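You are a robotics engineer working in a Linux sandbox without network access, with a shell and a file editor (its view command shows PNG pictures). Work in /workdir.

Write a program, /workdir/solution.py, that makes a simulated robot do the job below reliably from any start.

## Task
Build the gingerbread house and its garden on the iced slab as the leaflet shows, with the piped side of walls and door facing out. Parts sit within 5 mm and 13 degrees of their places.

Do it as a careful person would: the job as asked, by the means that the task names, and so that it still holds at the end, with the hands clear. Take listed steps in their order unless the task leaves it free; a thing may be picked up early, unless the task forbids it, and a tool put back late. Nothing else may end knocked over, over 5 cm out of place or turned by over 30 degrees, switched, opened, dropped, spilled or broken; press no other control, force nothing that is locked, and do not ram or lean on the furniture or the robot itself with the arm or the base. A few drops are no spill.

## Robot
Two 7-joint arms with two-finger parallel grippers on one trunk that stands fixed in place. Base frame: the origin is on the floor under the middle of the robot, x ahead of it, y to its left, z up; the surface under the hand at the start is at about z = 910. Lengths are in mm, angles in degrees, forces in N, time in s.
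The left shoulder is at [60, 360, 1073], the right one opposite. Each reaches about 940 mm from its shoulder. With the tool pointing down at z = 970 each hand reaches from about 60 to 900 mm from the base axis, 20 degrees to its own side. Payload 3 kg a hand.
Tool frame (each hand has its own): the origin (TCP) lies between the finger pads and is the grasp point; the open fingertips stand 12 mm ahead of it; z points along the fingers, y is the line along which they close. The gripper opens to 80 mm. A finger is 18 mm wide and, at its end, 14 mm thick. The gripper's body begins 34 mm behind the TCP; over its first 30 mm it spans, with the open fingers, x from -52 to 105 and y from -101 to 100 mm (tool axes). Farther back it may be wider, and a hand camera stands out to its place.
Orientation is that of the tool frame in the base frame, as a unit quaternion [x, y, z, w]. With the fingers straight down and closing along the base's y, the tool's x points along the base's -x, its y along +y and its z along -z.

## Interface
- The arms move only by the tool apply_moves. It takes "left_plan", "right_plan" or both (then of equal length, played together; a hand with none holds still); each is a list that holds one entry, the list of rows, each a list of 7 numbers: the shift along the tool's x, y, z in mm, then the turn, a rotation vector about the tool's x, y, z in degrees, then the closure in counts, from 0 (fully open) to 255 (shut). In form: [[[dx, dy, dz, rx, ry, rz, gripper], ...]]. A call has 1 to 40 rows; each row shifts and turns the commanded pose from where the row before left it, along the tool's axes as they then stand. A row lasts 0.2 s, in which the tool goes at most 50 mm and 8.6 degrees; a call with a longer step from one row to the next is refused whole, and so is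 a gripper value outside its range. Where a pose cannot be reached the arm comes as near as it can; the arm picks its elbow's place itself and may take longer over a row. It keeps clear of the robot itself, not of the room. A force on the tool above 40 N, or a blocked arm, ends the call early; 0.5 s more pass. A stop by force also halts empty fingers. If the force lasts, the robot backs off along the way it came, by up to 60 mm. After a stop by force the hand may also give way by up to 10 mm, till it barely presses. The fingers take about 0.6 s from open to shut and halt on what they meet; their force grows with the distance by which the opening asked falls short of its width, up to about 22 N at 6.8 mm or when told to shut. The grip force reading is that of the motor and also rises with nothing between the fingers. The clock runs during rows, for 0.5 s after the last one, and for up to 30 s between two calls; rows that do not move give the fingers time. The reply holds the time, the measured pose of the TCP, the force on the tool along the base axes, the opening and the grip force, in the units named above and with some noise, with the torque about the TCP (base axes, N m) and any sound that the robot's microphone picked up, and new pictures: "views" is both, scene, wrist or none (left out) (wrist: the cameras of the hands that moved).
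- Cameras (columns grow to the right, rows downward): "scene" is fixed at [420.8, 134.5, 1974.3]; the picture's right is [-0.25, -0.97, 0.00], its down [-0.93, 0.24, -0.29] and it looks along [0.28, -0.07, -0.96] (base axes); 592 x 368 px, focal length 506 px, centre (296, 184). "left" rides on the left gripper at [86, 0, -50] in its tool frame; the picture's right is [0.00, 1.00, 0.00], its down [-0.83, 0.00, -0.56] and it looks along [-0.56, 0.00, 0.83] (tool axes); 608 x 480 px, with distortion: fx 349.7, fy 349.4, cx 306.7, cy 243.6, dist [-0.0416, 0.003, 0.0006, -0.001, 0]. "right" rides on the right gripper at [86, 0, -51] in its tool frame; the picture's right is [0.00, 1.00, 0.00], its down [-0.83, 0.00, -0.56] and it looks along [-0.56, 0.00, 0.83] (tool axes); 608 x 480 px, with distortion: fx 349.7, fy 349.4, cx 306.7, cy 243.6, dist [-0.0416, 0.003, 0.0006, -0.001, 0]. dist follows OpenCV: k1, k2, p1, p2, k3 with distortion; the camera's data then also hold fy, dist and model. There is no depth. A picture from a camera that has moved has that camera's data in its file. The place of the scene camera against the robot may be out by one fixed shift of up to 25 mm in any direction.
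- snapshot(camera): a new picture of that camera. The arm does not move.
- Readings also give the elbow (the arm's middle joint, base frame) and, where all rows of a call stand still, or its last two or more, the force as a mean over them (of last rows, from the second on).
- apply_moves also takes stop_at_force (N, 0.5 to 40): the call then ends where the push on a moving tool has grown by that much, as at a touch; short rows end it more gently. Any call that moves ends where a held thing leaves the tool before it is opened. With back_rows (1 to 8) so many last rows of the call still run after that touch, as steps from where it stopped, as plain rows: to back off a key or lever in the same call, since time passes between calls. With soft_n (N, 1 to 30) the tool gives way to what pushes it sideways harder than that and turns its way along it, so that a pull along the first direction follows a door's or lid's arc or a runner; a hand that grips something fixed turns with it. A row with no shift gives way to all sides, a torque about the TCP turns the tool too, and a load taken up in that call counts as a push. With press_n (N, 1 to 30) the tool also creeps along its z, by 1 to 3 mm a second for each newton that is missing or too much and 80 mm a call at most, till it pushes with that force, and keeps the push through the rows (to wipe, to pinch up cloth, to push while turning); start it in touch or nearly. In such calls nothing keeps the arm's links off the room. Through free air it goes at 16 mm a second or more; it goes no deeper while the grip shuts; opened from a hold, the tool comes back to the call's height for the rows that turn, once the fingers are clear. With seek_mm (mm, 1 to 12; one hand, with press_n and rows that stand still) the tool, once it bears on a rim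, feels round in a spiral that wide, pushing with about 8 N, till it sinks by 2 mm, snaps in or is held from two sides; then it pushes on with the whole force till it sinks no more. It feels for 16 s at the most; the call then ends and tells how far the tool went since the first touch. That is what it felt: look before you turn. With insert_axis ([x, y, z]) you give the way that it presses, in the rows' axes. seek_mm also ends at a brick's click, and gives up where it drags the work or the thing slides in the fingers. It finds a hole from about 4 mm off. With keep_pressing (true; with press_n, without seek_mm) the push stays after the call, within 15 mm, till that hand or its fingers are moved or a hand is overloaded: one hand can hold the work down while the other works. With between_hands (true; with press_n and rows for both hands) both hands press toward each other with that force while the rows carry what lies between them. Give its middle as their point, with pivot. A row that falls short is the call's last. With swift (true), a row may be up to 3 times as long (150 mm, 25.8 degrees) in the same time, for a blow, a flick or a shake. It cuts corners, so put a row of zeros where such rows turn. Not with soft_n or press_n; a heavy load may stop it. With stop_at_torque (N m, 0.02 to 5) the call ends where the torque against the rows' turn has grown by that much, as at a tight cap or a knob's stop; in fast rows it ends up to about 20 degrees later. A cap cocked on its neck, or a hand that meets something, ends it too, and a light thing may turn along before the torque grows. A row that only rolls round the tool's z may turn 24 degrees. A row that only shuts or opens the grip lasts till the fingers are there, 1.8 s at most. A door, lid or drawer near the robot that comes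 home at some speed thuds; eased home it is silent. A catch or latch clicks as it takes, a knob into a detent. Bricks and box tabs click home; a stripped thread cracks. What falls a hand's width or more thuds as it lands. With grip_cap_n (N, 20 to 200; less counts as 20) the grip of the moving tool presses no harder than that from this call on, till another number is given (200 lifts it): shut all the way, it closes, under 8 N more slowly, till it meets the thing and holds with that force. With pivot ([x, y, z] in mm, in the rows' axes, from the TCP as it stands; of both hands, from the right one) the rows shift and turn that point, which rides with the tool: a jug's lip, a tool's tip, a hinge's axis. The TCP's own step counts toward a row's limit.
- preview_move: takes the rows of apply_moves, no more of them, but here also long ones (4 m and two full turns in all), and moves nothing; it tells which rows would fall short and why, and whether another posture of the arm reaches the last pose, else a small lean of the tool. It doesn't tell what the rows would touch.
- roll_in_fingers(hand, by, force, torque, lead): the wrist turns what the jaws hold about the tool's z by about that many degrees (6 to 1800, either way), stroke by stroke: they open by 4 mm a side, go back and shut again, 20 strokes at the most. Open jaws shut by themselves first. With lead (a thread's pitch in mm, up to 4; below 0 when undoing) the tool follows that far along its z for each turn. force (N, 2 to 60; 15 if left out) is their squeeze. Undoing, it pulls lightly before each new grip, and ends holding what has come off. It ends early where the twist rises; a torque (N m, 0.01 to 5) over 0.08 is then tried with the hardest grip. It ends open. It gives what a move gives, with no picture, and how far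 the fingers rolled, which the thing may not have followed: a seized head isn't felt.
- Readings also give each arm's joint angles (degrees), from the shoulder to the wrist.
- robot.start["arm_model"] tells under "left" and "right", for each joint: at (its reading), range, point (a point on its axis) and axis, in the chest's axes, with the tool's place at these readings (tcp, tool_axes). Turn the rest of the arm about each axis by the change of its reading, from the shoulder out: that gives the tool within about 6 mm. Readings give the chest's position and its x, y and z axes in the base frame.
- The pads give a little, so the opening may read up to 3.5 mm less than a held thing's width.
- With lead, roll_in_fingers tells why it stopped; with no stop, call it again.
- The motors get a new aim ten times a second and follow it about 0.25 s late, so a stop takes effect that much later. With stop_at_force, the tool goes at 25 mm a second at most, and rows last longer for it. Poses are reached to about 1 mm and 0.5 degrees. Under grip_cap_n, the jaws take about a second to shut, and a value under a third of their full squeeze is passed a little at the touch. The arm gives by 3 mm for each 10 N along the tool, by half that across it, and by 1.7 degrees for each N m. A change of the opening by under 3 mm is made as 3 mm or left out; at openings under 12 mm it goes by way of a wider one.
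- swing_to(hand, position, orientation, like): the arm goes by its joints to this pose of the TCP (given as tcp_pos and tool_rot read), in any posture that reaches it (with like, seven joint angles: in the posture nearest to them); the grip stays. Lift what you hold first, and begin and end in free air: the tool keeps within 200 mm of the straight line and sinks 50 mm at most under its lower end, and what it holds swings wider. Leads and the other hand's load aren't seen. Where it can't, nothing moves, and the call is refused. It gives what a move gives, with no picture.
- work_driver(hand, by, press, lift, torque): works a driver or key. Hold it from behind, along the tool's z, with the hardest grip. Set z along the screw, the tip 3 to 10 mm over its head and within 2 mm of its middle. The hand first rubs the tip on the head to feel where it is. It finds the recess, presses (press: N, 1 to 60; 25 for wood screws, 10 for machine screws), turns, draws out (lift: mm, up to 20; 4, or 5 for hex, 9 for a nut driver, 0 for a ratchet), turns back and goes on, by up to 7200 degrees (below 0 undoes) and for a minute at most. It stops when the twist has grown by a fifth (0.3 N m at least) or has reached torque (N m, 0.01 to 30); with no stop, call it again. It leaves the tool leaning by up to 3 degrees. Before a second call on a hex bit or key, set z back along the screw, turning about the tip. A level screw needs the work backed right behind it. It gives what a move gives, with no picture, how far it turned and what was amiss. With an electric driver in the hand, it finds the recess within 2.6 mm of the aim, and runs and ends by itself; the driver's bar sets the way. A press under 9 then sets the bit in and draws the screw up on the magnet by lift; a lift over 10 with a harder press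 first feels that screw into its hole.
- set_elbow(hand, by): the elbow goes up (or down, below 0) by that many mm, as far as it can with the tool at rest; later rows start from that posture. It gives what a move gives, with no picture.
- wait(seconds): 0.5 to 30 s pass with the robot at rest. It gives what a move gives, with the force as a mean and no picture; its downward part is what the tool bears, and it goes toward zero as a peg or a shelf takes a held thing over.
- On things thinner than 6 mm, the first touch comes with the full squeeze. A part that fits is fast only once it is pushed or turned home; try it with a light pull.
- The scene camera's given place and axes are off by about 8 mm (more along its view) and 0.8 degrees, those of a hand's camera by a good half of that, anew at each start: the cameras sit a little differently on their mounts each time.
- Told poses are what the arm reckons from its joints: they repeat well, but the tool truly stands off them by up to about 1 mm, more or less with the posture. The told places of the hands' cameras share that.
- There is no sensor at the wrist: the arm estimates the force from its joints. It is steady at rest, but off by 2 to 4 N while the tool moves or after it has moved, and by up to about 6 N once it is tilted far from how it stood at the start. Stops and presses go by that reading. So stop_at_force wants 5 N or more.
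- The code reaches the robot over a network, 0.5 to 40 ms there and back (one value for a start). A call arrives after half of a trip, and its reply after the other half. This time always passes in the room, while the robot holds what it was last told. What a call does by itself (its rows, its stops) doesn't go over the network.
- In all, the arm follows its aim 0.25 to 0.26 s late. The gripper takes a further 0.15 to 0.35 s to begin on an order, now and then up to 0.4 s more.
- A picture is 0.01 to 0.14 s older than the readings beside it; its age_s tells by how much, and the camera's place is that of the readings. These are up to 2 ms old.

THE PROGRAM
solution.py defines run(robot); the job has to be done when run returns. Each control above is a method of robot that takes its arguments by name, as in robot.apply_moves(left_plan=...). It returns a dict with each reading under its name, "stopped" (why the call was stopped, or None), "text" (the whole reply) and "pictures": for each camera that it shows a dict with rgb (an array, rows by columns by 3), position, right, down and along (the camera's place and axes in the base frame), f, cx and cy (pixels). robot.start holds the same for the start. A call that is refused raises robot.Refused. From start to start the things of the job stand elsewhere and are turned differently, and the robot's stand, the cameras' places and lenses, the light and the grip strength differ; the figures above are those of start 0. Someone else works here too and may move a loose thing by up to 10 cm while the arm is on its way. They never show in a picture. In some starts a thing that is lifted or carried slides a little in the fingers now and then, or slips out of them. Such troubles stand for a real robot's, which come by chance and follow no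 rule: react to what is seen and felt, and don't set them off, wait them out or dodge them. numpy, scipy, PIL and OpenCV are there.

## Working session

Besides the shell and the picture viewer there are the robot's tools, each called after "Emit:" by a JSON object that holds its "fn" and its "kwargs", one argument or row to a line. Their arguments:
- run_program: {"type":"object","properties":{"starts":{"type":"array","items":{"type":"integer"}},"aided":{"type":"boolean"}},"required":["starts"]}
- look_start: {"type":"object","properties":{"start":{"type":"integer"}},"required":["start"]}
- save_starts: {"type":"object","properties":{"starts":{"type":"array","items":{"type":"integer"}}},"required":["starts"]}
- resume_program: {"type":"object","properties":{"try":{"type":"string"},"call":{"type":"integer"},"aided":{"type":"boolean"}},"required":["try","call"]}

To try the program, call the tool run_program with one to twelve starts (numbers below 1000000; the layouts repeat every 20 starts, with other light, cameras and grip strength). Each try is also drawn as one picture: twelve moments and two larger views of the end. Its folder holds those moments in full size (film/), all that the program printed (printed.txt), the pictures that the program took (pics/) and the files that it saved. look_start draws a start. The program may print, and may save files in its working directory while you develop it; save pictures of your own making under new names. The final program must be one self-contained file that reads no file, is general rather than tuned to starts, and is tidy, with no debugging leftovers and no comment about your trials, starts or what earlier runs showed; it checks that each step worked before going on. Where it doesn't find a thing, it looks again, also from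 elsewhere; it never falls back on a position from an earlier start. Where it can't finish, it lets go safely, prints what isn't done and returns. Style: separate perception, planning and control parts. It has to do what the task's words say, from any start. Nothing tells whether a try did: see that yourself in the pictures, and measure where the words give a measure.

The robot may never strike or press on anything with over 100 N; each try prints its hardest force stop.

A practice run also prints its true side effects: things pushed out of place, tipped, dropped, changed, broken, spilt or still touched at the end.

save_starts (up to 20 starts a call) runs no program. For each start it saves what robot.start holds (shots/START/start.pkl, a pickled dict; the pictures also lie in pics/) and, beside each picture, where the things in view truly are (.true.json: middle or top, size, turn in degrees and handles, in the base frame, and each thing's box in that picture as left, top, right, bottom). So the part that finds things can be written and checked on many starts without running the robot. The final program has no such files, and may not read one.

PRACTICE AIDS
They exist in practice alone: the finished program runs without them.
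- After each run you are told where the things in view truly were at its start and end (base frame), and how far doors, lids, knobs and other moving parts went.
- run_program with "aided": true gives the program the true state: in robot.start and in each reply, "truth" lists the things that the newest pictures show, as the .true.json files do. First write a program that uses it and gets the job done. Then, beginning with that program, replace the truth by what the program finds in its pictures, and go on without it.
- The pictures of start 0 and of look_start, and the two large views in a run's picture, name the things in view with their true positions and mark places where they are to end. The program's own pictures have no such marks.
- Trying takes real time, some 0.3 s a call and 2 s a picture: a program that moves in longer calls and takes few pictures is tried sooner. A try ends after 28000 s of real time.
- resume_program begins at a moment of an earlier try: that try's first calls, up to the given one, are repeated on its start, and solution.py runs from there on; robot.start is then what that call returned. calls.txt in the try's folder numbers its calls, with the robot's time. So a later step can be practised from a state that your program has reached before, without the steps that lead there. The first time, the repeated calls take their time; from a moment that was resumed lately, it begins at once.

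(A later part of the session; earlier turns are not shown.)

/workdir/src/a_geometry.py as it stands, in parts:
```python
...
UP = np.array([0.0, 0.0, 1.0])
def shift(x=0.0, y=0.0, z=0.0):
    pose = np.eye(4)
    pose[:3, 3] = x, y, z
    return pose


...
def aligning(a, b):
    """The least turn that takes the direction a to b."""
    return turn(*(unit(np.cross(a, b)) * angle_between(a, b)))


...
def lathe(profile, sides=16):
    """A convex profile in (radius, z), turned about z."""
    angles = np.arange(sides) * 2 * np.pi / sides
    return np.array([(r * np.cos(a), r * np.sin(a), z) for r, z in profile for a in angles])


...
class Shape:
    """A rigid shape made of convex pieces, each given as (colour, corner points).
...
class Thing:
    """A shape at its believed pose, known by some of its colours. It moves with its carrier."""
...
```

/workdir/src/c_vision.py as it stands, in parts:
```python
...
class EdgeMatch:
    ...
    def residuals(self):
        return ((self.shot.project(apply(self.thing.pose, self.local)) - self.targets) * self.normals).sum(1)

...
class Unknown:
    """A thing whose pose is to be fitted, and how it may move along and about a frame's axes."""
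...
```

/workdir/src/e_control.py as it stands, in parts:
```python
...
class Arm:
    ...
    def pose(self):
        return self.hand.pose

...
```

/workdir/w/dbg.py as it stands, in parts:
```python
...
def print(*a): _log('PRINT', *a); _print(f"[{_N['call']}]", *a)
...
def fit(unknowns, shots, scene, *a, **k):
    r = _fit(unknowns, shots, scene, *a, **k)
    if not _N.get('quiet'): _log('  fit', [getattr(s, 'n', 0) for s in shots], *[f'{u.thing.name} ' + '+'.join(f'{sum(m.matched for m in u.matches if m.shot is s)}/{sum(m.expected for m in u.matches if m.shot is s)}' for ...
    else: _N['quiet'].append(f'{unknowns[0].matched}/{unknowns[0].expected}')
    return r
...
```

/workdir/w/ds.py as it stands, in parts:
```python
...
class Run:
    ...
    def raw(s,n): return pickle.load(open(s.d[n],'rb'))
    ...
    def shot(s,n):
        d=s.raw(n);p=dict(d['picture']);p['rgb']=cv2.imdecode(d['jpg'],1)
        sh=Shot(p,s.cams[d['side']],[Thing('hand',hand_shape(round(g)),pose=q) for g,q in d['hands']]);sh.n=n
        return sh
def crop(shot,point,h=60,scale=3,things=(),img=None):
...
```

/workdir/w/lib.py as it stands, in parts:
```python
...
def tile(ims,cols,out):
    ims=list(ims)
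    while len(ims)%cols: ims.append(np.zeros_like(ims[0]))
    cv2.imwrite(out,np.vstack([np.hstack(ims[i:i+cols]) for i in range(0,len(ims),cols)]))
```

```bash
cd /workdir; cat src/g_job.py; cat w/dbg.py; cat w/lg.sh; cat w/ds.py; cat w/build.sh; cat w/sub.py
```

```text
# --------------------------------------------------------------------------------------------
# The job
# --------------------------------------------------------------------------------------------

ATTEMPTS = 6
STANDOFF = 60.0
HOVER = 20.0
UPRIGHT_REACH = 765.0


class Builder:
    """Carries out the leaflet's steps, and tries again where one does not work."""

    def __init__(self, robot):
        self.world = World()
        self.rig = Rig(robot, self.world)
        self.finder = Finder(self.rig)
        self.transfer = None
        self.drawn = {tray: np.zeros(3) for tray in (self.world.slab, self.world.rack)}

    def build(self):
        world = self.world
        if not self.persist("looking round", self.finder.survey):
            return
        for part in world.parts:
            if part.home is None:
                self.persist(f"readying the {part.name}", self.ready, part)
        self.persist("drawing the slab near", self.draw_near, world.slab, (42, 0, 0), (-128, 0, 0))
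        self.persist("drawing the rack near", self.draw_near, world.rack, (0, 0, 0), (-215, -135, 8))
        for part in world.parts:
            self.persist(f"setting in the {part.name}", self.install, part)
        self.persist("pushing the slab back", self.push_back)

    def persist(self, what, step, *arguments):
        """Does a step, again after each setback. Returns whether it worked in the end."""
        for _ in range(ATTEMPTS):
            try:
                self.regroup()
                step(*arguments)
                return True
            except Setback as setback:
                print(f"Setback while {what}: {setback}.")
        print(f"Not done: {what}.")
        return False

    def regroup(self):
        """Takes note of a part that has left the fingers."""
        for arm in self.rig.arms:
            for part in self.world.load(arm.hand):
                arm.play([arm.goal] * 3)
                if not grips(arm, self.transfer.grip):
                    part.put_on(None)
                    part.pose = shift(z=TABLE + 20 - part.middle[2]) @ part.pose

    def held(self, part):
        return self.transfer is not None and part.carrier is self.transfer.arm.hand

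    # ---- Taking and carrying parts

    def plan(self, part, goals):
        return plan_transfer(self.rig.arms, part, *goals, self.world)

    def pick(self, part, transfer, shots):
        """Takes a part, which the pictures show, and lifts it clear."""
        if transfer is None:
            raise Setback("no hand can take it as it lies")
        arm, hold = transfer.arm, transfer.pick
        on_part = inverse(part.pose) @ hold.tool
        self.rig.make_way(arm, hold.tool)
        self.finder.confirm(part, shots, self.rig.look_from(arm, hold.tool @ shift(z=-STANDOFF)))
        tool = part.pose @ on_part
        arm.set_opening(hold.gap)
        arm.follow([tool @ shift(z=-35)], 12)
        if arm.feel_way(tool, 5) > 3:
            arm.follow([arm.goal @ shift(z=-STANDOFF)], 12)
            raise Setback("the fingers met something on their way to it")
        arm.set_opening(0)
        if not grips(arm, transfer.grip):
            gap = arm.gap
            self.let_go(arm, hold.gap)
            raise Setback(f"the fingers closed to {gap:.0f} mm, which is not its width")
        self.transfer, part.carrier, part.local = transfer, arm.hand, inverse(transfer.grip.pose)
        arm.follow([shift(z=HOVER) @ tool], 5)

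    def let_go(self, arm, gap):
        arm.set_opening(gap)
        for part in self.world.load(arm.hand):
            part.put_on(None)
        arm.follow([arm.goal @ shift(z=-STANDOFF)], 10)

    def park(self, part, shots):
        """Sets a part down on a free spot of the board."""
        self.pick(part, self.plan(part, parking_goals(part, self.world)), shots)
        self.set_down(part)

    def set_down(self, part):
        arm, hold = self.transfer.arm, self.transfer.put
        self.rig.travel(arm, shift(z=HOVER) @ hold.tool)
        arm.feel_way(hold.tool, 4)
        self.let_go(arm, hold.gap)

    def ready(self, part):
        """Sees to it that a loose part is out of the slab's way and can be taken to its place from where it lies."""
        if self.held(part):
            self.set_down(part)
        for _ in range(3):
            shots = self.finder.locate(part)
            low, high = np.array([-330, -170]), np.array([120, 170])
            corners = apply(inverse(self.world.slab.pose) @ part.pose, part.shape.corners)[:, :2]
            in_the_way = ((corners > low) & (corners < high)).all(1).any()
            if not in_the_way and (part.kind is WAFERS or part.pose[2, 2] > 0.9):
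                return
            self.park(part, shots)
        raise Setback("it does not come to rest as wanted")

    # ---- Setting parts in

    def install(self, part):
        slab = self.world.slab
        if not self.held(part):
            for _ in range(3):
                shots = self.finder.locate(part)
                transfer = self.plan(part, seat_goals(part, slab))
                if transfer:
                    break
                self.park(part, shots)
            self.goal = inverse(slab.pose) @ transfer.put.part if transfer else None
            self.pick(part, transfer, shots)
        self.set_in(part)

    def tool_for(self, part, offset):
        """The tool's pose that holds a part at an offset from its goal on the slab."""
        return self.world.slab.pose @ shift(*offset) @ self.goal @ inverse(part.local)

    def post_watcher(self, part, hover):
        """Takes the other arm to where its camera best sees the part go in, and checks the slab from there."""
        rig, world, arm = self.rig, self.world, self.transfer.arm
        watcher = rig.other(arm)
        for _ in range(3):
            tool = self.tool_for(part, part.stages[-1])
            coming = Thing(part.name, part.shape, part.colours, tool @ part.local)
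            path = np.concatenate([rig.path_to(arm, self.tool_for(part, hover))[::-3], [tool]])
            views = rig.viewpoints(watcher, coming.middle, (230, 280, 340), path)
            others = [*world.scene(part), Thing("hand", arm.hand.shape, pose=tool)]
            view = views.best_for(coming, others, [(tool @ CAMERA_IN_TOOL)[:3, 3]], watcher.goal)
            if self.finder.follow_slab([rig.look_from(watcher, view)]) < 10:
                return watcher
        raise Setback("the slab does not stay in one place")

    def line_up(self, part, watcher, offset):
        """Brings a held part exactly to an offset from its goal, as both cameras see it."""
        arm = self.transfer.arm
        for _ in range(4):
            tool = self.tool_for(part, offset)
            arm.settle(tool, part.local[:3, 3])
            self.finder.measure(part, arm, watcher)
            if stride(tool, self.tool_for(part, offset)) < 2.5:
                arm.settle(self.tool_for(part, offset), part.local[:3, 3])
                return
        raise Setback("it does not hold still in the fingers")

    def set_in(self, part):
        rig, arm = self.rig, self.transfer.arm
        hover = part.stages[0] + HOVER * UP
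        watcher = self.post_watcher(part, hover)
        rig.travel(arm, self.tool_for(part, hover))
        self.finder.measure(part, arm, watcher)
        for stage, onward in itertools.pairwise([*part.stages, np.zeros(3)]):
            self.line_up(part, watcher, stage)
            lag = arm.goal @ inverse(self.tool_for(part, stage))
            if arm.feel_way(lag @ self.tool_for(part, onward)) > 3:
                break
        self.finder.measure(part, arm, watcher)
        distance, angle = misfit(part, self.world.slab.pose @ self.goal)
        if distance > 3 or angle > 6:
            arm.follow([shift(z=HOVER) @ arm.goal], 5)
            raise Setback(f"it stopped {distance:.0f} mm and {angle:.0f} degrees from its place")
        self.let_go(arm, self.transfer.put.gap)
        part.pose = self.world.slab.pose @ part.seat
        if not self.finder.in_place(part, [rig.shot(watcher), rig.look_from(arm, arm.goal)]):
            raise Setback("it is not seen in its place after it was let go")

    # ---- Sliding the slab and the rack

    def draw_near(self, tray, farthest, handle):
        """Slides a tray, under two fingertips, till the left hand can stand upright over its farthest point."""
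        rig, world, arm = self.rig, self.world, self.rig.left
        for _ in range(3):
            others = [thing for thing in world.scene(tray) if thing.carrier is not tray]
            reach = UPRIGHT_REACH if tray is world.slab else UPRIGHT_REACH + 15
            move = plan_draw(tray, [(arm.shoulder, farthest, reach)], others)
            if np.linalg.norm(move) < 10:
                return
            before, tool = tray.middle, tray.pose @ shift(*handle) @ DOWN @ shift(z=-FINGERTIP)
            rig.make_way(arm, shift(*move) @ tool)
            rig.look_from(arm, shift(z=HOVER) @ tool)
            arm.press(shift(z=-4) @ tool)
            arm.play(paced([arm.goal, shift(*move) @ arm.goal], 6))
            arm.play(paced([arm.goal, shift(z=HOVER + 10) @ arm.goal], 10))
            tray.pose = shift(*move) @ tray.pose
            if tray is world.slab:
                self.finder.follow_slab([rig.look_at(arm, tray.middle, 290, 0, 65)])
            else:
                self.finder.find_tray(tray, arm, tray.middle)
            self.drawn[tray] += tray.middle - before

    def push_back(self):
        """Pushes the slab by its front edge to near where it stood."""
        rig, slab, arm = self.rig, self.world.slab, self.rig.left
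        for _ in range(3):
            self.finder.follow_slab([rig.look_at(arm, slab.middle, 300, 0, 60)])
            if np.linalg.norm(self.drawn[slab]) < 35:
                return
            before, move = slab.middle, -self.drawn[slab] + 20 * unit(self.drawn[slab])
            tool = slab.pose @ shift(-166.5, 0, -12) @ turn(y=160) @ shift(9, 0, -FINGERTIP)
            ahead = slab.pose[:3, 0]
            rig.look_from(arm, shift(*-15 * ahead) @ tool)
            arm.play(paced([arm.goal, tool, shift(*move) @ tool], 4), stop_at_force=25)
            arm.play(paced([arm.goal, shift(*-20 * ahead) @ arm.goal], 6))
            slab.pose = shift(*move) @ slab.pose
            self.finder.follow_slab([rig.look_at(arm, slab.middle, 300, 0, 60)])
            self.drawn[slab] += slab.middle - before
        raise Setback("it does not slide")


def grips(arm, grip):
    return -4.5 < arm.gap - grip.width < 2.5


def run(robot):
    builder = Builder(robot)
    builder.build()
    for arm in builder.rig.arms:
        builder.rig.withdraw(arm)


# ---- debugging aids
import pickle as _pk, time as _time, traceback as _tb
np.set_printoptions(precision=2, suppress=True, linewidth=200)
_N = dict(call=0, shot=0, truth={}, part=None)
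_F = open('log.txt', 'w')
def _log(*a): _F.write(' '.join([f"[{_N['call']} {_time.process_time():.0f}s]", *map(str, a)]) + '\n'); _F.flush()
_print = print
def print(*a): _log('PRINT', *a); _print(f"[{_N['call']}]", *a)
class _Spy:
    def __init__(s, r): s.r = r; s.start = r.start; s.Refused = r.Refused; s.last = r.start
    def __getattr__(s, n):
        def f(**k):
            _N['call'] += 1
            rep = getattr(s.r, n)(**k)
            if rep.get('truth'): _N['truth'] = rep['truth']
            if n != 'snapshot':
                s.last = rep
                t = [l[:150] for l in rep.get('text', '').split('\n') if l and not l.startswith(('left_', 'right_', 'chest', 't:', 'left joints allow', 'right joints allow', 'stops so far', 'truth'))]
                if t: _log('   TEXT', t)
            return rep
        return f
_rig_init = Rig.__init__
def _ri(s, robot, world): _rig_init(s, _Spy(robot), world); _N['rig'] = s
Rig.__init__ = _ri
_shot = Rig.shot
def _sh(s, arm, picture=None):
    picture = picture or s.robot.snapshot(camera=arm.side)["pictures"][arm.side]
    shot = _shot(s, arm, picture); _N['shot'] += 1; shot.n = _N['shot']
    w = s.world
    _pk.dump(dict(jpg=cv2.imencode('.jpg', np.asarray(picture['rgb']), [cv2.IMWRITE_JPEG_QUALITY, 97, cv2.IMWRITE_JPEG_SAMPLING_FACTOR, cv2.IMWRITE_JPEG_SAMPLING_FACTOR_444])[1],
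        picture={k: v for k, v in picture.items() if k != 'rgb'}, side=arm.side, call=_N['call'], truth=_N['truth'],
        hands=[(a.gap, a.pose) for a in s.arms], mounts=[(a.camera.mount.value, a.camera.gains) for a in s.arms],
        world={t.name: (t.pose, t.carrier.name if t.carrier else None) for t in w.scene() + [w.backdrop] if t.known}), open(f's{shot.n:03d}.pkl', 'wb'))
    return shot
Rig.shot = _sh
_fit = fit
def fit(unknowns, shots, scene, *a, **k):
    r = _fit(unknowns, shots, scene, *a, **k)
    if not _N.get('quiet'): _log('  fit', [getattr(s, 'n', 0) for s in shots], *[f'{u.thing.name} ' + '+'.join(f'{sum(m.matched for m in u.matches if m.shot is s)}/{sum(m.expected for m in u.matches if m.shot is s)}' for s in shots) + f' d{u.offset.value}' for u in unknowns])
    else: _N['quiet'].append(f'{unknowns[0].matched}/{unknowns[0].expected}')
    return r
def _true(part):
    T = _N['truth']; T = T.get('things', []) if isinstance(T, dict) else T
    T = [t for t in T if 'centre' in t and part.name.split()[-1] in t['name']]
    if not T or not part.known: return ''
    t = min(T, key=lambda t: np.linalg.norm(t['centre'] - part.middle))
    return f"belief-truth {part.middle - t['centre']} size {t.get('size')}"
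def _wrap(cls, name, after=None, before=None):
    f = getattr(cls, name)
    def g(s, *a, **k):
        if before: before(s, *a, **k)
        r = f(s, *a, **k)
        if after: after(s, r, *a, **k)
        return r
    setattr(cls, name, g)
def _q(s, r, part, shots, guesses):
    q = _N.pop('quiet'); _log('  recognise', [x.n for x in shots], part.name, r, *q[1:], part.middle, 'z', part.pose[:3, 2], _true(part))
_wrap(Finder, 'recognise', _q, lambda s, *a: _N.__setitem__('quiet', ['']))
def _off(part): return untwist(inverse(_N['rig'].world.slab.pose @ _N['b'].goal) @ part.pose)
_wrap(Finder, 'measure', lambda s, r, part, h, w: _log('  measured', _off(part), 'in hand', untwist(part.local @ _N['b'].transfer.grip.pose), _true(part)))
_wrap(Finder, 'in_place', lambda s, r, part, shots: _log('  IN PLACE', part.name, r, np.array(misfit(part, s.world.slab.pose @ part.seat)), apply(part.local, part.shape.middle) - apply(part.seat, part.shape.middle), _true(part)))
_wrap(Arm, 'feel_way', lambda s, r, *a, **k: _log('  feel', s.side, f'short {r:.1f}', s.force))
_wrap(Arm, 'press', lambda s, r, *a, **k: _log('  press', s.side, s.force, s.pose[:3, 3]))
_wrap(Arm, 'set_opening', lambda s, r, gap: gap != 80 and _log('  opening', s.side, gap, s.gap))
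_wrap(Builder, 'persist', None, lambda s, what, *a: (_N.__setitem__('b', s), _log('=====', what)))
_wrap(Builder, 'plan', lambda s, t, part, goals: _log('  plan', part.name, *((t.arm.side, np.array([t.grip.cost, t.pick.cost, t.put.cost]), t.pick.gap, t.put.gap, t.grip.pose[:3, 3], t.put.tool[:3, 2]) if t else ('NONE',))))
_wrap(Builder, 'draw_near', lambda s, r, tray, *a: _log('  drawn', tray.name, s.drawn[tray]))
_run = run
def run(robot):
    try: _run(robot)
    except Exception: _log(_tb.format_exc()); _print(_tb.format_exc()[-600:])
    _log('END', _N['rig'].robot.last.get('t'))
#!/bin/bash
# lg.sh run from to [grep -v pattern]
sed -n "/=====.*$2/,/=====.*$3/p" /workdir/runs/$1/log.txt | sed 's/ size .*//; s/  */ /g; s/-0\. /0 /g; s/ 0\. / 0 /g' | grep -Ev "${4:-XXXX}" | cut -c1-${W:-180}
"loads the shots that dbg.py saved in a run folder"
from lib import *
def world_of(d):
    w=World();names={t.name:t for t in [w.slab,w.rack,w.board,w.backdrop,*w.parts]}
    for n,(p,c) in d['world'].items(): names[n].local=p
    for n,(p,c) in d['world'].items():
        if c in names: names[n].put_on(names[c])
    return w
class Run:
        s.d={int(f[-7:-4]):f for f in glob.glob(f'/workdir/runs/{path}/s[0-9]*.pkl')}
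        s.cams={'left':Camera(),'right':Camera()}
        s.last=s.raw(max(s.d))
        for c,(m,g) in zip(s.cams.values(),s.last['mounts']): c.mount.value=m;c.gains=g
    def raw(s,n): return pickle.load(open(s.d[n],'rb'))
    def world(s,n=None): return world_of(s.last if n is None else s.raw(n))
    def shot(s,n):
        d=s.raw(n);p=dict(d['picture']);p['rgb']=cv2.imdecode(d['jpg'],1)
        sh=Shot(p,s.cams[d['side']],[Thing('hand',hand_shape(round(g)),pose=q) for g,q in d['hands']]);sh.n=n
        return sh
def crop(shot,point,h=60,scale=3,things=(),img=None):
    im=np.uint8(shot.rgb[:,:,::-1]) if img is None else np.uint8(np.dstack([img]*3)*255)
    im=cv2.resize(im,None,fx=scale,fy=scale,interpolation=cv2.INTER_CUBIC)
    for t in things:
        for c in t.colours:
            l,_=outline(t,c,[],shot.pose[:3,3])
            for p in shot.project(apply(t.pose,l)): cv2.circle(im,tuple(np.int32((p+.5)*scale)),1,(255,0,255),-1)
    c=np.int32(shot.project(np.array(point,float))*scale);H=h*scale
    im=cv2.copyMakeBorder(im,H,H,H,H,0);c=np.clip(c,0,[im.shape[1]-2*H,im.shape[0]-2*H])
    return cv2.rotate(im[c[1]:c[1]+2*H,c[0]:c[0]+2*H],cv2.ROTATE_180)
def recal(st):
    r=Run(f'008_start{st}');m,P=pickle.load(open('recal.pkl','rb'))[st]
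    for k,c in r.cams.items(): c.mount.value=m[k]
    w=r.world();w.slab.pose=P
    return r,w
def plan_view(shot,frame,xr,yr,z,s=3,shape=None):
    a=np.arange(yr[1],yr[0],-1/s);b=np.arange(xr[1],xr[0],-1/s);A,B=np.meshgrid(a,b)
    uv=shot.project(apply(frame,np.dstack([B,A,A*0+z]))).astype('f4')
    im=np.uint8(np.clip(cv2.remap(shot.rgb,uv[...,0],uv[...,1],cv2.INTER_CUBIC),0,255))[:,:,::-1].copy()
    for v in range(int(yr[0])//20*20+20,int(yr[1]),20): x=int((yr[1]-v)*s);cv2.putText(im,str(v),(x-10,im.shape[0]-12),0,.35,(255,0,0));cv2.line(im,(x,im.shape[0]-8),(x,im.shape[0]),(255,0,0))
    for v in range(int(xr[0])//20*20+20,int(xr[1]),20): y=int((xr[1]-v)*s);cv2.putText(im,str(v),(9,y+3),0,.35,(255,0,0));cv2.line(im,(0,y),(8,y),(255,0,0))
    if shape:
        for c,p in shape.pieces:
            cv2.polylines(im,[cv2.convexHull(np.int32(np.c_[(yr[1]-p[:,1])*s,(xr[1]-p[:,0])*s]))],True,(0,255,0),1)
    return im
def refit_tray(w,tray,shots):
    parts=w.load(tray);pieces=[(c,apply(p.local,k)) for p in parts for c,k in p.shape.pieces]
    t=Thing('t',Shape(tray.shape.pieces+pieces),('brown','green'),tray.pose);u=Unknown(t,[10,10,.5,0,0,4]);fit([u],shots,[],(8,4,3,2));tray.pose=t.pose
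    t.colours=('wood','brown','green');u2=Unknown(t,[.01]*6);fit([u2],shots,[],(4,2));return u,u2
#!/bin/bash
cd /workdir
cat src/[a-y]_*.py > solution.py
for x in "$@"; do cat w/$x.py >> solution.py; done
python -c "import ast;ast.parse(open('solution.py').read())" && wc -l solution.py
def sub(f,a,b):
    f='/workdir/src/'+f;s=open(f).read(); assert s.count(a)==1,(f,a,s.count(a)); open(f,'w').write(s.replace(a,b))
def between(f,a,b,new):
    f='/workdir/src/'+f;s=open(f).read(); assert s.count(a)==1,(f,a,s.count(a)); i=s.index(a);j=s.index(b,i+1) if b else len(s); open(f,'w').write(s[:i]+new+s[j:])
```

```bash
cd /workdir; ls runs; ls runs/009*/ | grep -v '^s[0-9]' ; cat w/lib.py
```

```text
002_start5
003_start0
005_start19
006_start19
007_start10
008_start42
008_start43
008_start47
008_start48
008_start49
008_start51
008_start53
008_start54
009_start0
calls.txt
film
film.png
log.txt
pics
printed.txt
solution.py
import glob,pickle,json,time,sys
src=''.join(open(f).read() for f in sorted(glob.glob('/workdir/src/[a-y]_*.py')))
import types
S=types.ModuleType('S');sys.modules['S']=S;exec(compile(src,'S','exec'),S.__dict__)
globals().update({k:v for k,v in S.__dict__.items() if not k.startswith('__')})
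np.set_printoptions(precision=2,suppress=True,linewidth=170)
def load(pat): return [pickle.load(open(f,'rb')) for f in sorted(glob.glob(pat))]
def mkshot(p,cam,gap=80):
    s=Shot(p,cam);s.hands=[Thing('hand',hand_shape(round(p.get('gap',gap))),pose=s.told@inverse(CAMERA_IN_TOOL))];return s
def draw(shot,unknowns,scale=2,crop=None,rot=True):
    im=cv2.resize(np.uint8(shot.rgb[:,:,::-1]),None,fx=scale,fy=scale,interpolation=cv2.INTER_CUBIC)
    for u in unknowns:
        for m in u.matches:
            if m.shot is not shot: continue
            for p,r in zip(shot.project(apply(u.thing.pose,m.local)),m.residuals()):
                cv2.circle(im,tuple(np.int32((p+.5)*scale-.5+.5)),1,(0,255,0) if abs(r)<.6 else (255,255,0) if abs(r)<1.2 else (255,0,255),-1)
    if crop is not None:
        c=np.int32(shot.project(crop[0])*scale);h=crop[1];im=cv2.copyMakeBorder(im,h,h,h,h,0);c=np.clip(c,0,[im.shape[1]-2*h,im.shape[0]-2*h]);im=im[c[1]:c[1]+2*h,c[0]:c[0]+2*h]
    return cv2.rotate(im,cv2.ROTATE_180) if rot else im
def tile(ims,cols,out):
    ims=list(ims)
    while len(ims)%cols: ims.append(np.zeros_like(ims[0]))
    cv2.imwrite(out,np.vstack([np.hstack(ims[i:i+cols]) for i in range(0,len(ims),cols)]))
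```

View /workdir/start0/pics/000_scene.png

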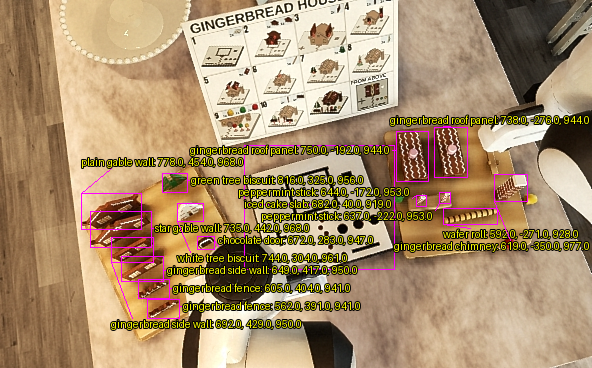

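```bash
cd /workdir; w/lg.sh 009_start0 "right side wall" "the door" | head -70; grep -n "recognise.*\(chimney\|gumdrop\)" runs/009_start0/log.txt | cut -c1-220 | head -30
```

```text
[286 80s] ===== setting in the right side wall
[290 80s] recognise [102, 103] right side wall True 202/211 139/143 [649.68 416.56 949.33] z [0. 0 1.] belief-truth [-0.32 -0.44 -0.67]
[290 80s] plan right side wall left [0. 0 0.] 25 25 [ 0 0. 43.] [0 0 -1.]
[292 81s] fit [102, 103, 104] right side wall 104/105+99/105+71/101 d[ 0.03 -0.18 0.29 0.03 -0.15 -0.06]
[293 81s] opening left 25 24.6
[295 81s] feel left short 1.0 [3.1 0.3 0.2]
[296 81s] opening left 0 6.6
[300 81s] fit [105] slab 463/476 d[1.27 0.42 0 0. 0 0.02]
[303 82s] fit [106, 107] right side wall 37/62+72/78 d[-0.84 0.22 -0.85 -0.06 -0.34 -0.04] slab 464/476+203/203 d[-0.84 0.2 0 0 0. 0.18]
[303 82s] measured [ 0.3 -1.82 90.35 -0.57 -0.16 -0.22] in hand [-0.84 0.22 -0.85 -0.06 -0.34 -0.04] belief-truth [ 0.39 -0.11 0.05]
[310 82s] fit [108, 109] right side wall 48/59+79/84 d[-0.27 0.24 0.43 0.02 0.3 0.11] slab 465/476+178/179 d[ 0.11 -0.09 0 0. 0 -0.18]
[310 82s] measured [ 0.48 -0.39 69.42 -0.27 -0.14 -0.03] in hand [-1.12 0.46 -0.41 -0.03 -0.04 0.07] belief-truth [ 1.08 -0.06 0.11]
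[314 82s] feel left short 0.6 [ 2.3 -0.4 -1.6]
[321 82s] fit [110, 111] right side wall 13/23+26/33 d[-0.47 0.26 0.15 -1.62 -0.02 -0.03] slab 432/450+106/117 d[ 0.05 -0.08 0 0 0 -0.01]
[321 82s] measured [ 1.94 -0.33 9.91 -0.29 -1.77 0.01] in hand [-1.59 0.71 -0.28 -1.65 -0.06 0.04] belief-truth [ 1.03 0.53 -1.42]
[328 83s] fit [112, 113] right side wall 15/23+24/32 d[ 0.01 0.07 0 0.38 -0.24 0.01] slab 432/450+101/114 d[ 0.13 0.06 0 0. 0 -0.01]
[328 83s] measured [ 0.09 -0.67 10.65 -0.27 0.44 0.02] in hand [-1.58 0.78 -0.28 -1.27 -0.3 0.04] belief-truth [ 1.53 -0.17 -0.64]
[334 83s] feel left short 0.6 [3.4 0.6 1.2]
[336 83s] fit [114, 115] right side wall 22/25+18/26 d[ 0.53 -0.12 -0.57 0.52 -0.13 0.03] slab 411/420+93/108 d[-0.06 0.06 0 0. 0 0.02]
[336 83s] measured [-0.24 -0.07 0.03 -0.53 0.27 -0.03] in hand [-1.05 0.67 -0.84 -0.76 -0.43 0.07] belief-truth [ 0.77 -0.55 -0.27]
[337 83s] opening left 25 24.6
[341 84s] fit [116, 117] right side wall 41/41+23/23 d[-0.47 -0.48 -0.24 0.05 -0.04 -0.12] slab 369/379+142/158 d[-0.05 0.01 0 0. 0 -0.02]
[341 84s] IN PLACE right side wall True [0.68 0.12] [-0.42 -0.48 -0.24] belief-truth [ 0.49 0.07 -0.24]
[341 84s] ===== setting in the chimney
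[345 84s] recognise [118, 119] chimney True 144/236 144/236 [ 620.06 -350.61 976.74] z [ 0 0 1.] belief-truth [ 1.06 -0.61 -0.26]
[345 84s] plan chimney right [0. 0 0.] 40 40 [ 0 0. 92.] [0 0 -1.]
[347 84s] fit [118, 119, 120] chimney 64/100+50/100+69/91 d[ 0.74 -0.01 -0.73 -0.01 -0.26 1.13]
[348 84s] opening right 40 40.0
[350 84s] feel right short 3.2 [ 1.1 2.7 -0.9]
[351 84s] PRINT Setback while setting in the chimney: the fingers met something on their way to it.
[356 85s] recognise [121, 122] chimney True 144/234 145/234 [ 620.17 -350.52 976.83] z [ 0 0 1.] belief-truth [ 1.17 -0.52 -0.17]
[356 85s] plan chimney right [0. 0 0.] 40 40 [ 0 0. 92.] [0 0 -1.]
[358 85s] fit [121, 122, 123] chimney 81/118+68/117+50/100 d[-0.58 0.14 0.48 -0.19 0.02 2.59]
[359 85s] opening right 40 40.0
[361 85s] feel right short 2.9 [ 0.1 0.5 -0.8]
[362 85s] opening right 0 21.1
[365 85s] fit [124] slab 129/141 d[-0.81 -1.66 0 0 0 -0.05]
[368 86s] fit [125, 126] chimney 14/52+63/86 d[-1.63 -0.31 1.48 0.19 2.58 0.62] slab 37/43+16/16 d[0.5 0.82 0 0. 0 0.09]
[368 86s] fit [125] chimney 33/59 d[ 3.65 -0.09 -3.05 0.33 0.3 -1.22]
[368 86s] fit [125, 126] chimney 13/51+64/88 d[-4.86 -0.09 4.35 -0.11 2.16 1.2 ] slab 14/15+3/3 d[0.09 0.07 0 0. 0 0.01]
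[368 86s] fit [125] chimney 34/59 d[ 3.69 -0.09 -3.02 0.4 15.31 -1.3 ]
[368 86s] fit [125, 126] chimney 14/51+61/88 d[-4.78 -0.03 4.23 0.02 2.21 1.14] slab 6/6+2/2 d[-0.01 -0.08 0 0. 0 0.05]
[368 86s] fit [125] chimney 35/59 d[ 3.67 -0.09 -3.06 0.31 -14.68 -1.35]
[368 86s] fit [125, 126] chimney 28/56+57/91 d[-3.49 0.42 3.34 -0.15 1.47 -0.59] slab 0/0+0/0 d[0. 0 0. 0 0. 0.]
[368 86s] PRINT Setback while setting in the chimney: the slab is no longer where it was.
[371 87s] fit [127] slab 0/1 d[0. 0 0. 0 0. 0.]
[371 88s] fit [127] slab 340/340 d[ 0.17 -0.98 0 0 0. -0.03]
[374 89s] fit [128, 129] chimney 65/84+62/85 d[-0.42 -0.72 -0.31 0.26 1.04 4.27] slab 340/340+84/92 d[0.31 0.74 0 0. 0 0.03]
[374 89s] measured [-3.1 2.57 32.32 -0.04 0.7 -3.3 ] in hand [-0.42 -0.72 -0.31 0.26 1.04 4.27] belief-truth [ 3. -1.23 0.01]
[381 89s] fit [130, 131] chimney 56/71+51/86 d[ 0.52 -0.48 -0.74 0.04 -0.82 4.51] slab 336/337+83/85 d[ 0.06 -0.17 0 0. 0 -0.01]
[381 89s] measured [ 1.34 -0.65 11.75 0.28 -0.78 -3.67] in hand [ 0.17 -1.23 -1.06 0.23 0.23 8.78] belief-truth [ 3.17 -1.77 0.45]
[388 89s] fit [132, 133] chimney 55/71+48/78 d[-0.05 -0.46 0.25 -0.05 -0.01 3.13] slab 335/337+89/95 d[-0.04 -0.11 0 0. 0 -0.01]
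[388 89s] measured [ 0.37 -0.19 11.59 0.56 -0.41 -2.53] in hand [ 0.19 -1.68 -0.81 0.17 0.23 11.91] belief-truth [ 3.49 -1.73 0.29]
[395 90s] fit [134, 135] chimney 54/76+45/75 d[ 0.29 0.09 -0.24 -0.2 0.07 -2.04] slab 335/337+96/103 d[-0.02 0.1 0 0 0. 0 ]
[395 90s] measured [-0.13 -0.06 11.84 0.36 -0.11 2.74] in hand [ 0.42 -1.6 -1.05 -0.02 0.32 9.87] belief-truth [ 3.25 -1.33 0.53]
[400 90s] fit [136, 137] chimney 54/71+31/68 d[ 0.4 -0.02 -0.36 0.41 -0.41 0.46] slab 335/337+90/98 d[-0.12 -0.09 0 0. 0 0.02]
[400 90s] measured [ 0.48 -0.39 11.71 0.04 -0.59 0.52] in hand [ 0.84 -1.6 -1.42 0.35 -0.13 10.34] belief-truth [ 2.31 -1.42 0.4 ]
[400 90s] PRINT Setback while setting in the chimney: it does not hold still in the fingers.
[403 90s] fit [138] slab 314/315 d[-0.42 -0.5 0 0 0. -0.02]
[406 91s] fit [139, 140] chimney 53/82+24/68 d[ 0.18 0.2 1.01 -0.34 1.62 -2.58] slab 317/317+110/115 d[ 0.39 0.43 0 0 0. 0 ]
[406 91s] fit [139] chimney 54/83 d[ 0.62 -0.2 1.28 0.46 0.94 -0.37]
[406 91s] fit [139, 140] chimney 43/82+43/79 d[-1.43 -0.14 0.57 -0.66 0.99 1.98] slab 317/317+110/115 d[ 0.01 0.09 0 0 0. 0 ]
[406 91s] fit [139] chimney 31/92 d[ 1.27 0 -0.38 -0.67 12.92 -0.19]
[406 91s] fit [139, 140] chimney 54/82+24/68 d[-1. 0.29 1.38 0.37 3.62 -2.73] slab 317/317+110/115 d[ 0.01 -0.06 0 0 0. 0 ]
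[406 91s] fit [139] chimney 52/83 d[ 0.56 -0.21 1.28 0.43 -14.01 -0.37]
[406 91s] fit [139, 140] chimney 43/82+40/79 d[-1.18 -0.05 0.41 -0.72 0.87 1.03] slab 317/317+110/115 d[-0.01 0.05 0 0 0. 0 ]
[406 91s] fit [139] chimney 53/83 d[ 0.29 -0.22 -6.45 0.53 0.97 -0.37]
[406 92s] fit [139, 140] chimney 42/82+42/79 d[-1.22 -0.03 0.3 -0.76 0.97 1.75] slab 317/317+110/115 d[0 0 0 0 0. 0.]
[406 92s] fit [139] chimney 28/79 d[-0.59 -0.1 3.53 1.05 12.11 -0.16]
[406 92s] fit [139, 140] chimney 37/79+43/76 d[-2.25 -0.18 1.85 -1.26 3.86 1.44] slab 314/314+109/113 d[-0.01 0.01 0 0 0. 0 ]
11:[37 50s]   recognise [18, 19, 20] red gumdrop False 0/47 0/61 0/41 0/44 0/45 0/43 0/54 0/30 0/75 0/75 0/45 0/45 [636.  -72.  926.5] z [0.5  0.87 0.  ] 
12:[49 52s]   recognise [24, 25, 26] red gumdrop False 0/107 0/110 0/51 0/26 0/49 0/33 0/52 0/38 0/58 0/58 0/54 0/54 [581.5 -62.  932.5] z [-0. -1.  0.] 
13:[55 53s]   recognise [27, 28, 29] red gumdrop False 1/47 2/55 4/65 2/65 4/72 4/72 4/67 1/38 2/33 2/61 1/39 3/47 [ 640.  -222.5  932.5] z [-0.5   0.87  0.  ] 
14:[67 55s]   recognise [33, 34, 35] red gumdrop True 78/132 61/128 126/140 123/137 119/143 116/140 71/139 66/129 72/129 80/145 75/129 72/133 [ 515.74 -328.81  935.  ] z [ 0.06 -0.    1.  ] 
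16:[73 57s]   recognise [36, 37, 38] green gumdrop True 134/137 123/126 122/126 122/126 99/119 99/119 61/118 73/125 74/125 58/118 65/123 65/122 [ 667.8  -136.34  935.48] z [ 0.02 -0.02  1.  ] 
24:[91 59s]   recognise [40, 41, 42] green gumdrop True 143/144 145/146 145/146 146/147 106/123 107/123 70/142 58/127 64/134 59/123 61/129 73/154 [ 553.75 -184.23  934.47] z [0.04 0.   1.  ] 
26:[97 60s]   recognise [43, 44, 45] yellow gumdrop True 109/132 61/137 106/132 55/129 105/128 63/130 56/128 104/129 54/143 61/149 63/140 63/135 [ 595.09 -413.16  922.15] z [-0.2  -0.98  0.08] 
34:[116 62s]   recognise [47, 48, 49] yellow gumdrop True 133/140 131/139 102/126 108/133 132/141 137/146 64/129 57/130 63/127 63/128 61/122 64/125 [ 541.52 -272.99  935.4 ] z [0.03 0.02 1.  ] 
142:[345 84s]   recognise [118, 119] chimney True 144/236 144/236 [ 620.06 -350.61  976.74] z [ 0. -0.  1.] belief-truth [ 1.06 -0.61 -0.26] size [22.0, 22.0, 110.0]
148:[356 85s]   recognise [121, 122] chimney True 144/234 145/234 [ 620.17 -350.52  976.83] z [ 0. -0.  1.] belief-truth [ 1.17 -0.52 -0.17] size [22.0, 22.0, 110.0]
598:[717 181s]   recognise [230, 231, 232] red gumdrop True 117/132 120/132 122/133 122/133 120/140 113/142 69/129 69/130 69/129 59/122 71/130 72/129 [ 515.56 -328.84  934.86] z [0.07 0.01 1.  ] 
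604:[731 184s]   recognise [234, 235, 236] red gumdrop True 123/138 122/135 129/142 130/142 108/133 109/133 72/129 71/139 65/129 72/138 71/137 57/128 [ 515.46 -328.72  934.97] z [ 0.06 -0.01  1.  ] 
610:[745 187s]   recognise [238, 239, 240] red gumdrop True 118/132 123/136 121/134 125/136 114/151 105/141 73/129 70/139 67/130 67/131 70/139 77/145 [ 515.65 -328.79  934.71] z [0.07 0.01 1.  ] 
616:[760 190s]   recognise [242, 243, 244] red gumdrop True 117/132 118/132 116/135 123/139 120/142 121/147 67/129 64/138 71/129 72/132 74/132 64/128 [ 515.6  -328.91  934.52] z [0.07 0.   1.  ] 
622:[774 193s]   recognise [246, 247, 248] red gumdrop True 127/136 123/134 124/136 123/136 97/132 107/135 62/129 62/122 72/129 73/132 68/134 63/128 [ 515.52 -328.86  934.81] z [0.06 0.   1.  ] 
628:[789 197s]   recognise [250, 251, 252] red gumdrop True 123/134 128/140 124/135 125/135 116/146 114/142 74/135 61/129 74/129 70/136 72/130 77/145 [ 515.46 -328.86  935.32] z [0.05 0.02 1.  ] 
636:[804 200s]   recognise [254, 255, 256] green gumdrop True 134/135 141/142 134/136 134/135 103/121 102/121 72/131 60/127 57/127 59/123 62/127 71/131 [ 553.66 -184.16  934.12] z [0.04 0.   1.  ] 
642:[822 203s]   recognise [258, 259, 260] green gumdrop True 134/134 135/135 133/134 133/134 99/115 99/115 67/125 63/124 60/125 58/129 61/123 69/138 [ 553.68 -184.15  933.76] z [0.05 0.01 1.  ] 
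648:[840 206s]   recognise [262, 263, 264] green gumdrop True 136/136 141/141 132/135 132/135 110/125 107/123 69/126 75/131 57/130 63/133 75/129 65/125 [ 553.63 -184.3   934.13] z [0.03 0.01 1.  ] 
654:[859 210s]   recognise [266, 267, 268] green gumdrop True 147/148 147/148 138/138 137/137 109/126 108/125 67/135 65/126 59/123 63/128 61/123 66/137 [ 553.58 -184.27  933.8 ] z [0.04 0.   1.  ] 
660:[878 214s]   recognise [270, 271, 272] green gumdrop True 133/134 138/140 134/135 135/136 104/119 103/118 59/125 59/131 89/165 64/123 62/123 88/165 [ 553.63 -184.13  933.68] z [0.05 0.01 1.  ] 
666:[897 217s]   recognise [274, 275, 276] green gumdrop True 134/134 135/136 135/135 135/135 115/131 109/124 64/125 62/127 55/119 56/123 63/129 65/125 [ 553.48 -184.11  934.2 ] z [0.04 0.01 1.  ] 
674:[917 221s]   recognise [278, 279, 280] yellow gumdrop True 137/141 130/134 105/124 103/123 134/137 134/137 71/139 57/119 63/129 68/138 71/133 63/123 [ 541.44 -272.83  935.15] z [0.04 0.01 1.  ] 
680:[937 224s]   recognise [282, 283, 284] yellow gumdrop True 130/135 130/138 99/121 98/121 135/142 129/135 62/127 63/129 61/129 51/121 63/128 64/124 [ 541.48 -272.85  935.08] z [0.04 0.01 1.  ] 
686:[956 228s]   recognise [286, 287, 288] yellow gumdrop True 132/135 136/141 109/131 108/132 139/142 139/142 67/129 53/127 69/129 62/135 61/140 57/125 [ 541.39 -272.94  935.27] z [0.04 0.   1.  ] 
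693:[982 232s]   recognise [292, 293, 294] yellow gumdrop True 132/139 126/134 101/125 101/125 124/134 124/134 61/129 57/133 65/132 49/117 58/132 61/129 [ 541.5  -272.92  935.03] z [0.05 0.   1.  ] 
```

```bash
cd /workdir; python - <<'E'
import sys;sys.path.insert(0,'w')
from ds import *
r=Run('009_start0')
d=r.raw(294);T=d['truth'];T=T.get('things',T) if isinstance(T,dict) else T
for n in (35,38,45,49,232,294):
    T=r.raw(n)['truth'];T=T.get('things',T) if isinstance(T,dict) else T
    print(n,[t for t in T if 'gum' in t['name'] or 'chim' in t['name']])
ims=[]
for n,nm in ((33,'red gumdrop'),(34,'red gumdrop'),(40,'green gumdrop'),(43,'yellow gumdrop'),(44,'yellow gumdrop'),(45,'yellow gumdrop')):
    P={'red gumdrop':(515.7,-328.8,935),'green gumdrop':(553.7,-184.2,934.5),'yellow gumdrop':(595,-413,922)}[nm]
    ims.append(crop(r.shot(n),P,35,5))
tile(ims,3,'pics/a1.png')
E
```

```text
35 [{'name': 'gingerbread chimney', 'centre': [619.0, -350.0, 977.0], 'size': [22.0, 22.0, 110.0], 'yaw': -98.0, 'tilt': 0, 'foot_top_z': [922.0, 1032.0]}]
38 [{'name': 'gingerbread chimney', 'centre': [619.0, -350.0, 977.0], 'size': [22.0, 22.0, 110.0], 'yaw': -98.0, 'tilt': 0, 'foot_top_z': [922.0, 1032.0]}]
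45 [{'name': 'gingerbread chimney', 'centre': [619.0, -350.0, 977.0], 'size': [22.0, 22.0, 110.0], 'yaw': -98.0, 'tilt': 0, 'foot_top_z': [922.0, 1032.0]}]
49 [{'name': 'gingerbread chimney', 'centre': [619.0, -350.0, 977.0], 'size': [22.0, 22.0, 110.0], 'yaw': -98.0, 'tilt': 0, 'foot_top_z': [922.0, 1032.0]}]
232 [{'name': 'gingerbread chimney', 'centre': [493.0, -129.0, 921.0], 'size': [22.0, 22.0, 110.0], 'yaw': -137.0, 'tilt': 90, 'foot_top_z': [910.0, 932.0]}]
294 [{'name': 'gingerbread chimney', 'centre': [493.0, -129.0, 921.0], 'size': [22.0, 22.0, 110.0], 'yaw': -137.0, 'tilt': 90, 'foot_top_z': [910.0, 932.0]}]
```

View /workdir/pics/a1.png

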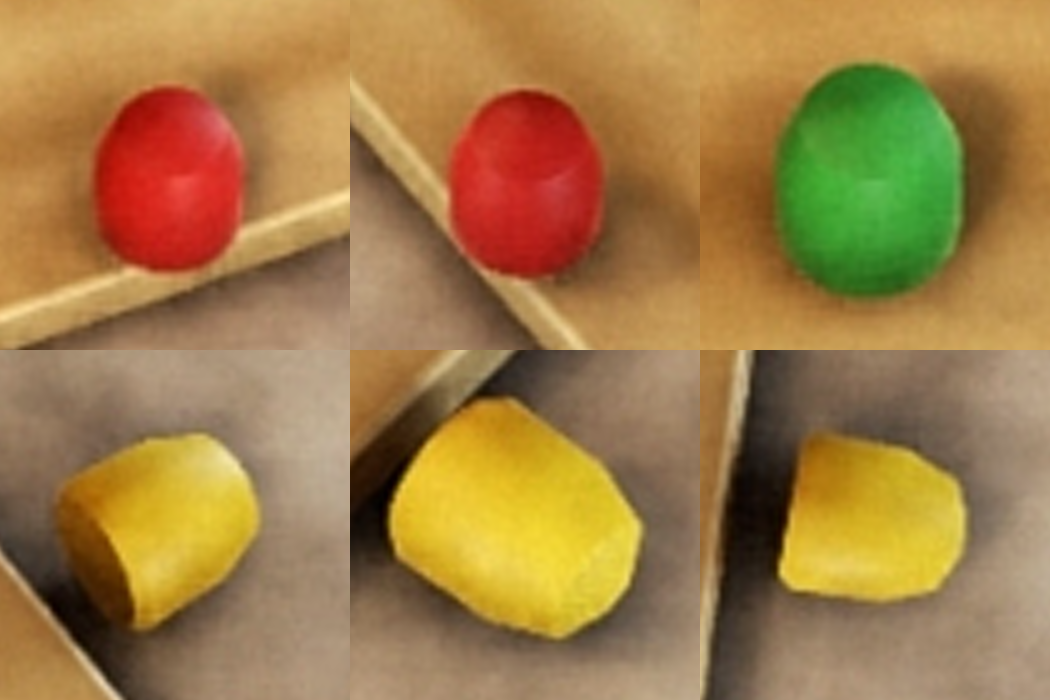

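```bash
cd /workdir; cat > w/t17.py <<'E'
from ds import *
from scipy.optimize import minimize
r=Run('009_start0')
sets=[('red',(33,34,35,230,231,232),(515.6,-328.8),0),('green',(36,37,38),(667.8,-136.3),0),('green',(40,41,42,254,255,256),(553.7,-184.2),0),('yellow',(47,48,49,278,279,280),(541.5,-273),0),('yellow',(43,44,45),(595.1,-413.2),1)]
S_=[(c,[r.shot(n) for n in ns],xy,l) for c,ns,xy,l in sets]
def ev(p,verbose=False):
    tot=[]
    for c,shots,xy,l in S_:
        sh=Shape([(c,lathe([(p[0]-1,0),(p[0],1),(p[1],p[2]),(p[3],p[4])],20))])
        if l: pose=shift(*xy,922)@aligning(UP,np.array([-.2,-.98,.0]))@shift(*-sh.middle)
        else: pose=shift(*xy,922)
        t=Thing('g',sh,(c,),pose)
        u=Unknown(t,[3,3,3,3,3,5] if l else [3,3,2,1,1,.1]);fit([u],shots,[],(5,3,2))
        res=np.concatenate([m.residuals() for m in u.matches]);tot.append(np.mean(np.minimum(res**2,1.5)))
        if verbose: print(c,u.matched,u.expected,t.pose[:3,3],t.pose[:3,2],np.sqrt(tot[-1]))
    return np.sum(tot)+tot[-1]*2
o=minimize(ev,[11,10.5,15,7,23.5],method='Nelder-Mead',options=dict(maxfev=150,initial_simplex=np.array([11,10.5,15,7,23.5])+np.vstack([np.zeros(5),np.diag([.5,.5,1.5,.7,1])])))
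print(o.x,o.fun);ev(o.x,True)
E
cd w; time python t17.py
```

```text
[10.94 10.44 14.84  7.19 21.78] 1.148878399596228
red 235 253 [ 515.74 -328.76  923.19] [ 0.01 -0.    1.  ] 0.4612903788479523
green 109 116 [ 668.34 -136.23  922.89] [-0.  0.  1.] 0.27656716572085827
green 237 237 [ 554.15 -184.07  921.53] [0.02 0.01 1.  ] 0.3473240908594447
yellow 233 240 [ 542.01 -272.92  922.84] [-0.  0.  1.] 0.2883507988067076
yellow 107 120 [ 597.63 -402.15  920.98] [-0.19 -0.98 -0.01] 0.47582299703517095
real	1m0.084s
user	0m58.423s
sys	0m0.325s
```

```bash
cd /workdir/w; python - <<'E'
from ds import *
r=Run('009_start0')
ims=[]
for n in (118,119,120,121,122,123):
    ims.append(crop(r.shot(n),(619,-350,985),110,2))
tile(ims,3,'../pics/a1.png')
E
```

```text
(no output)
```

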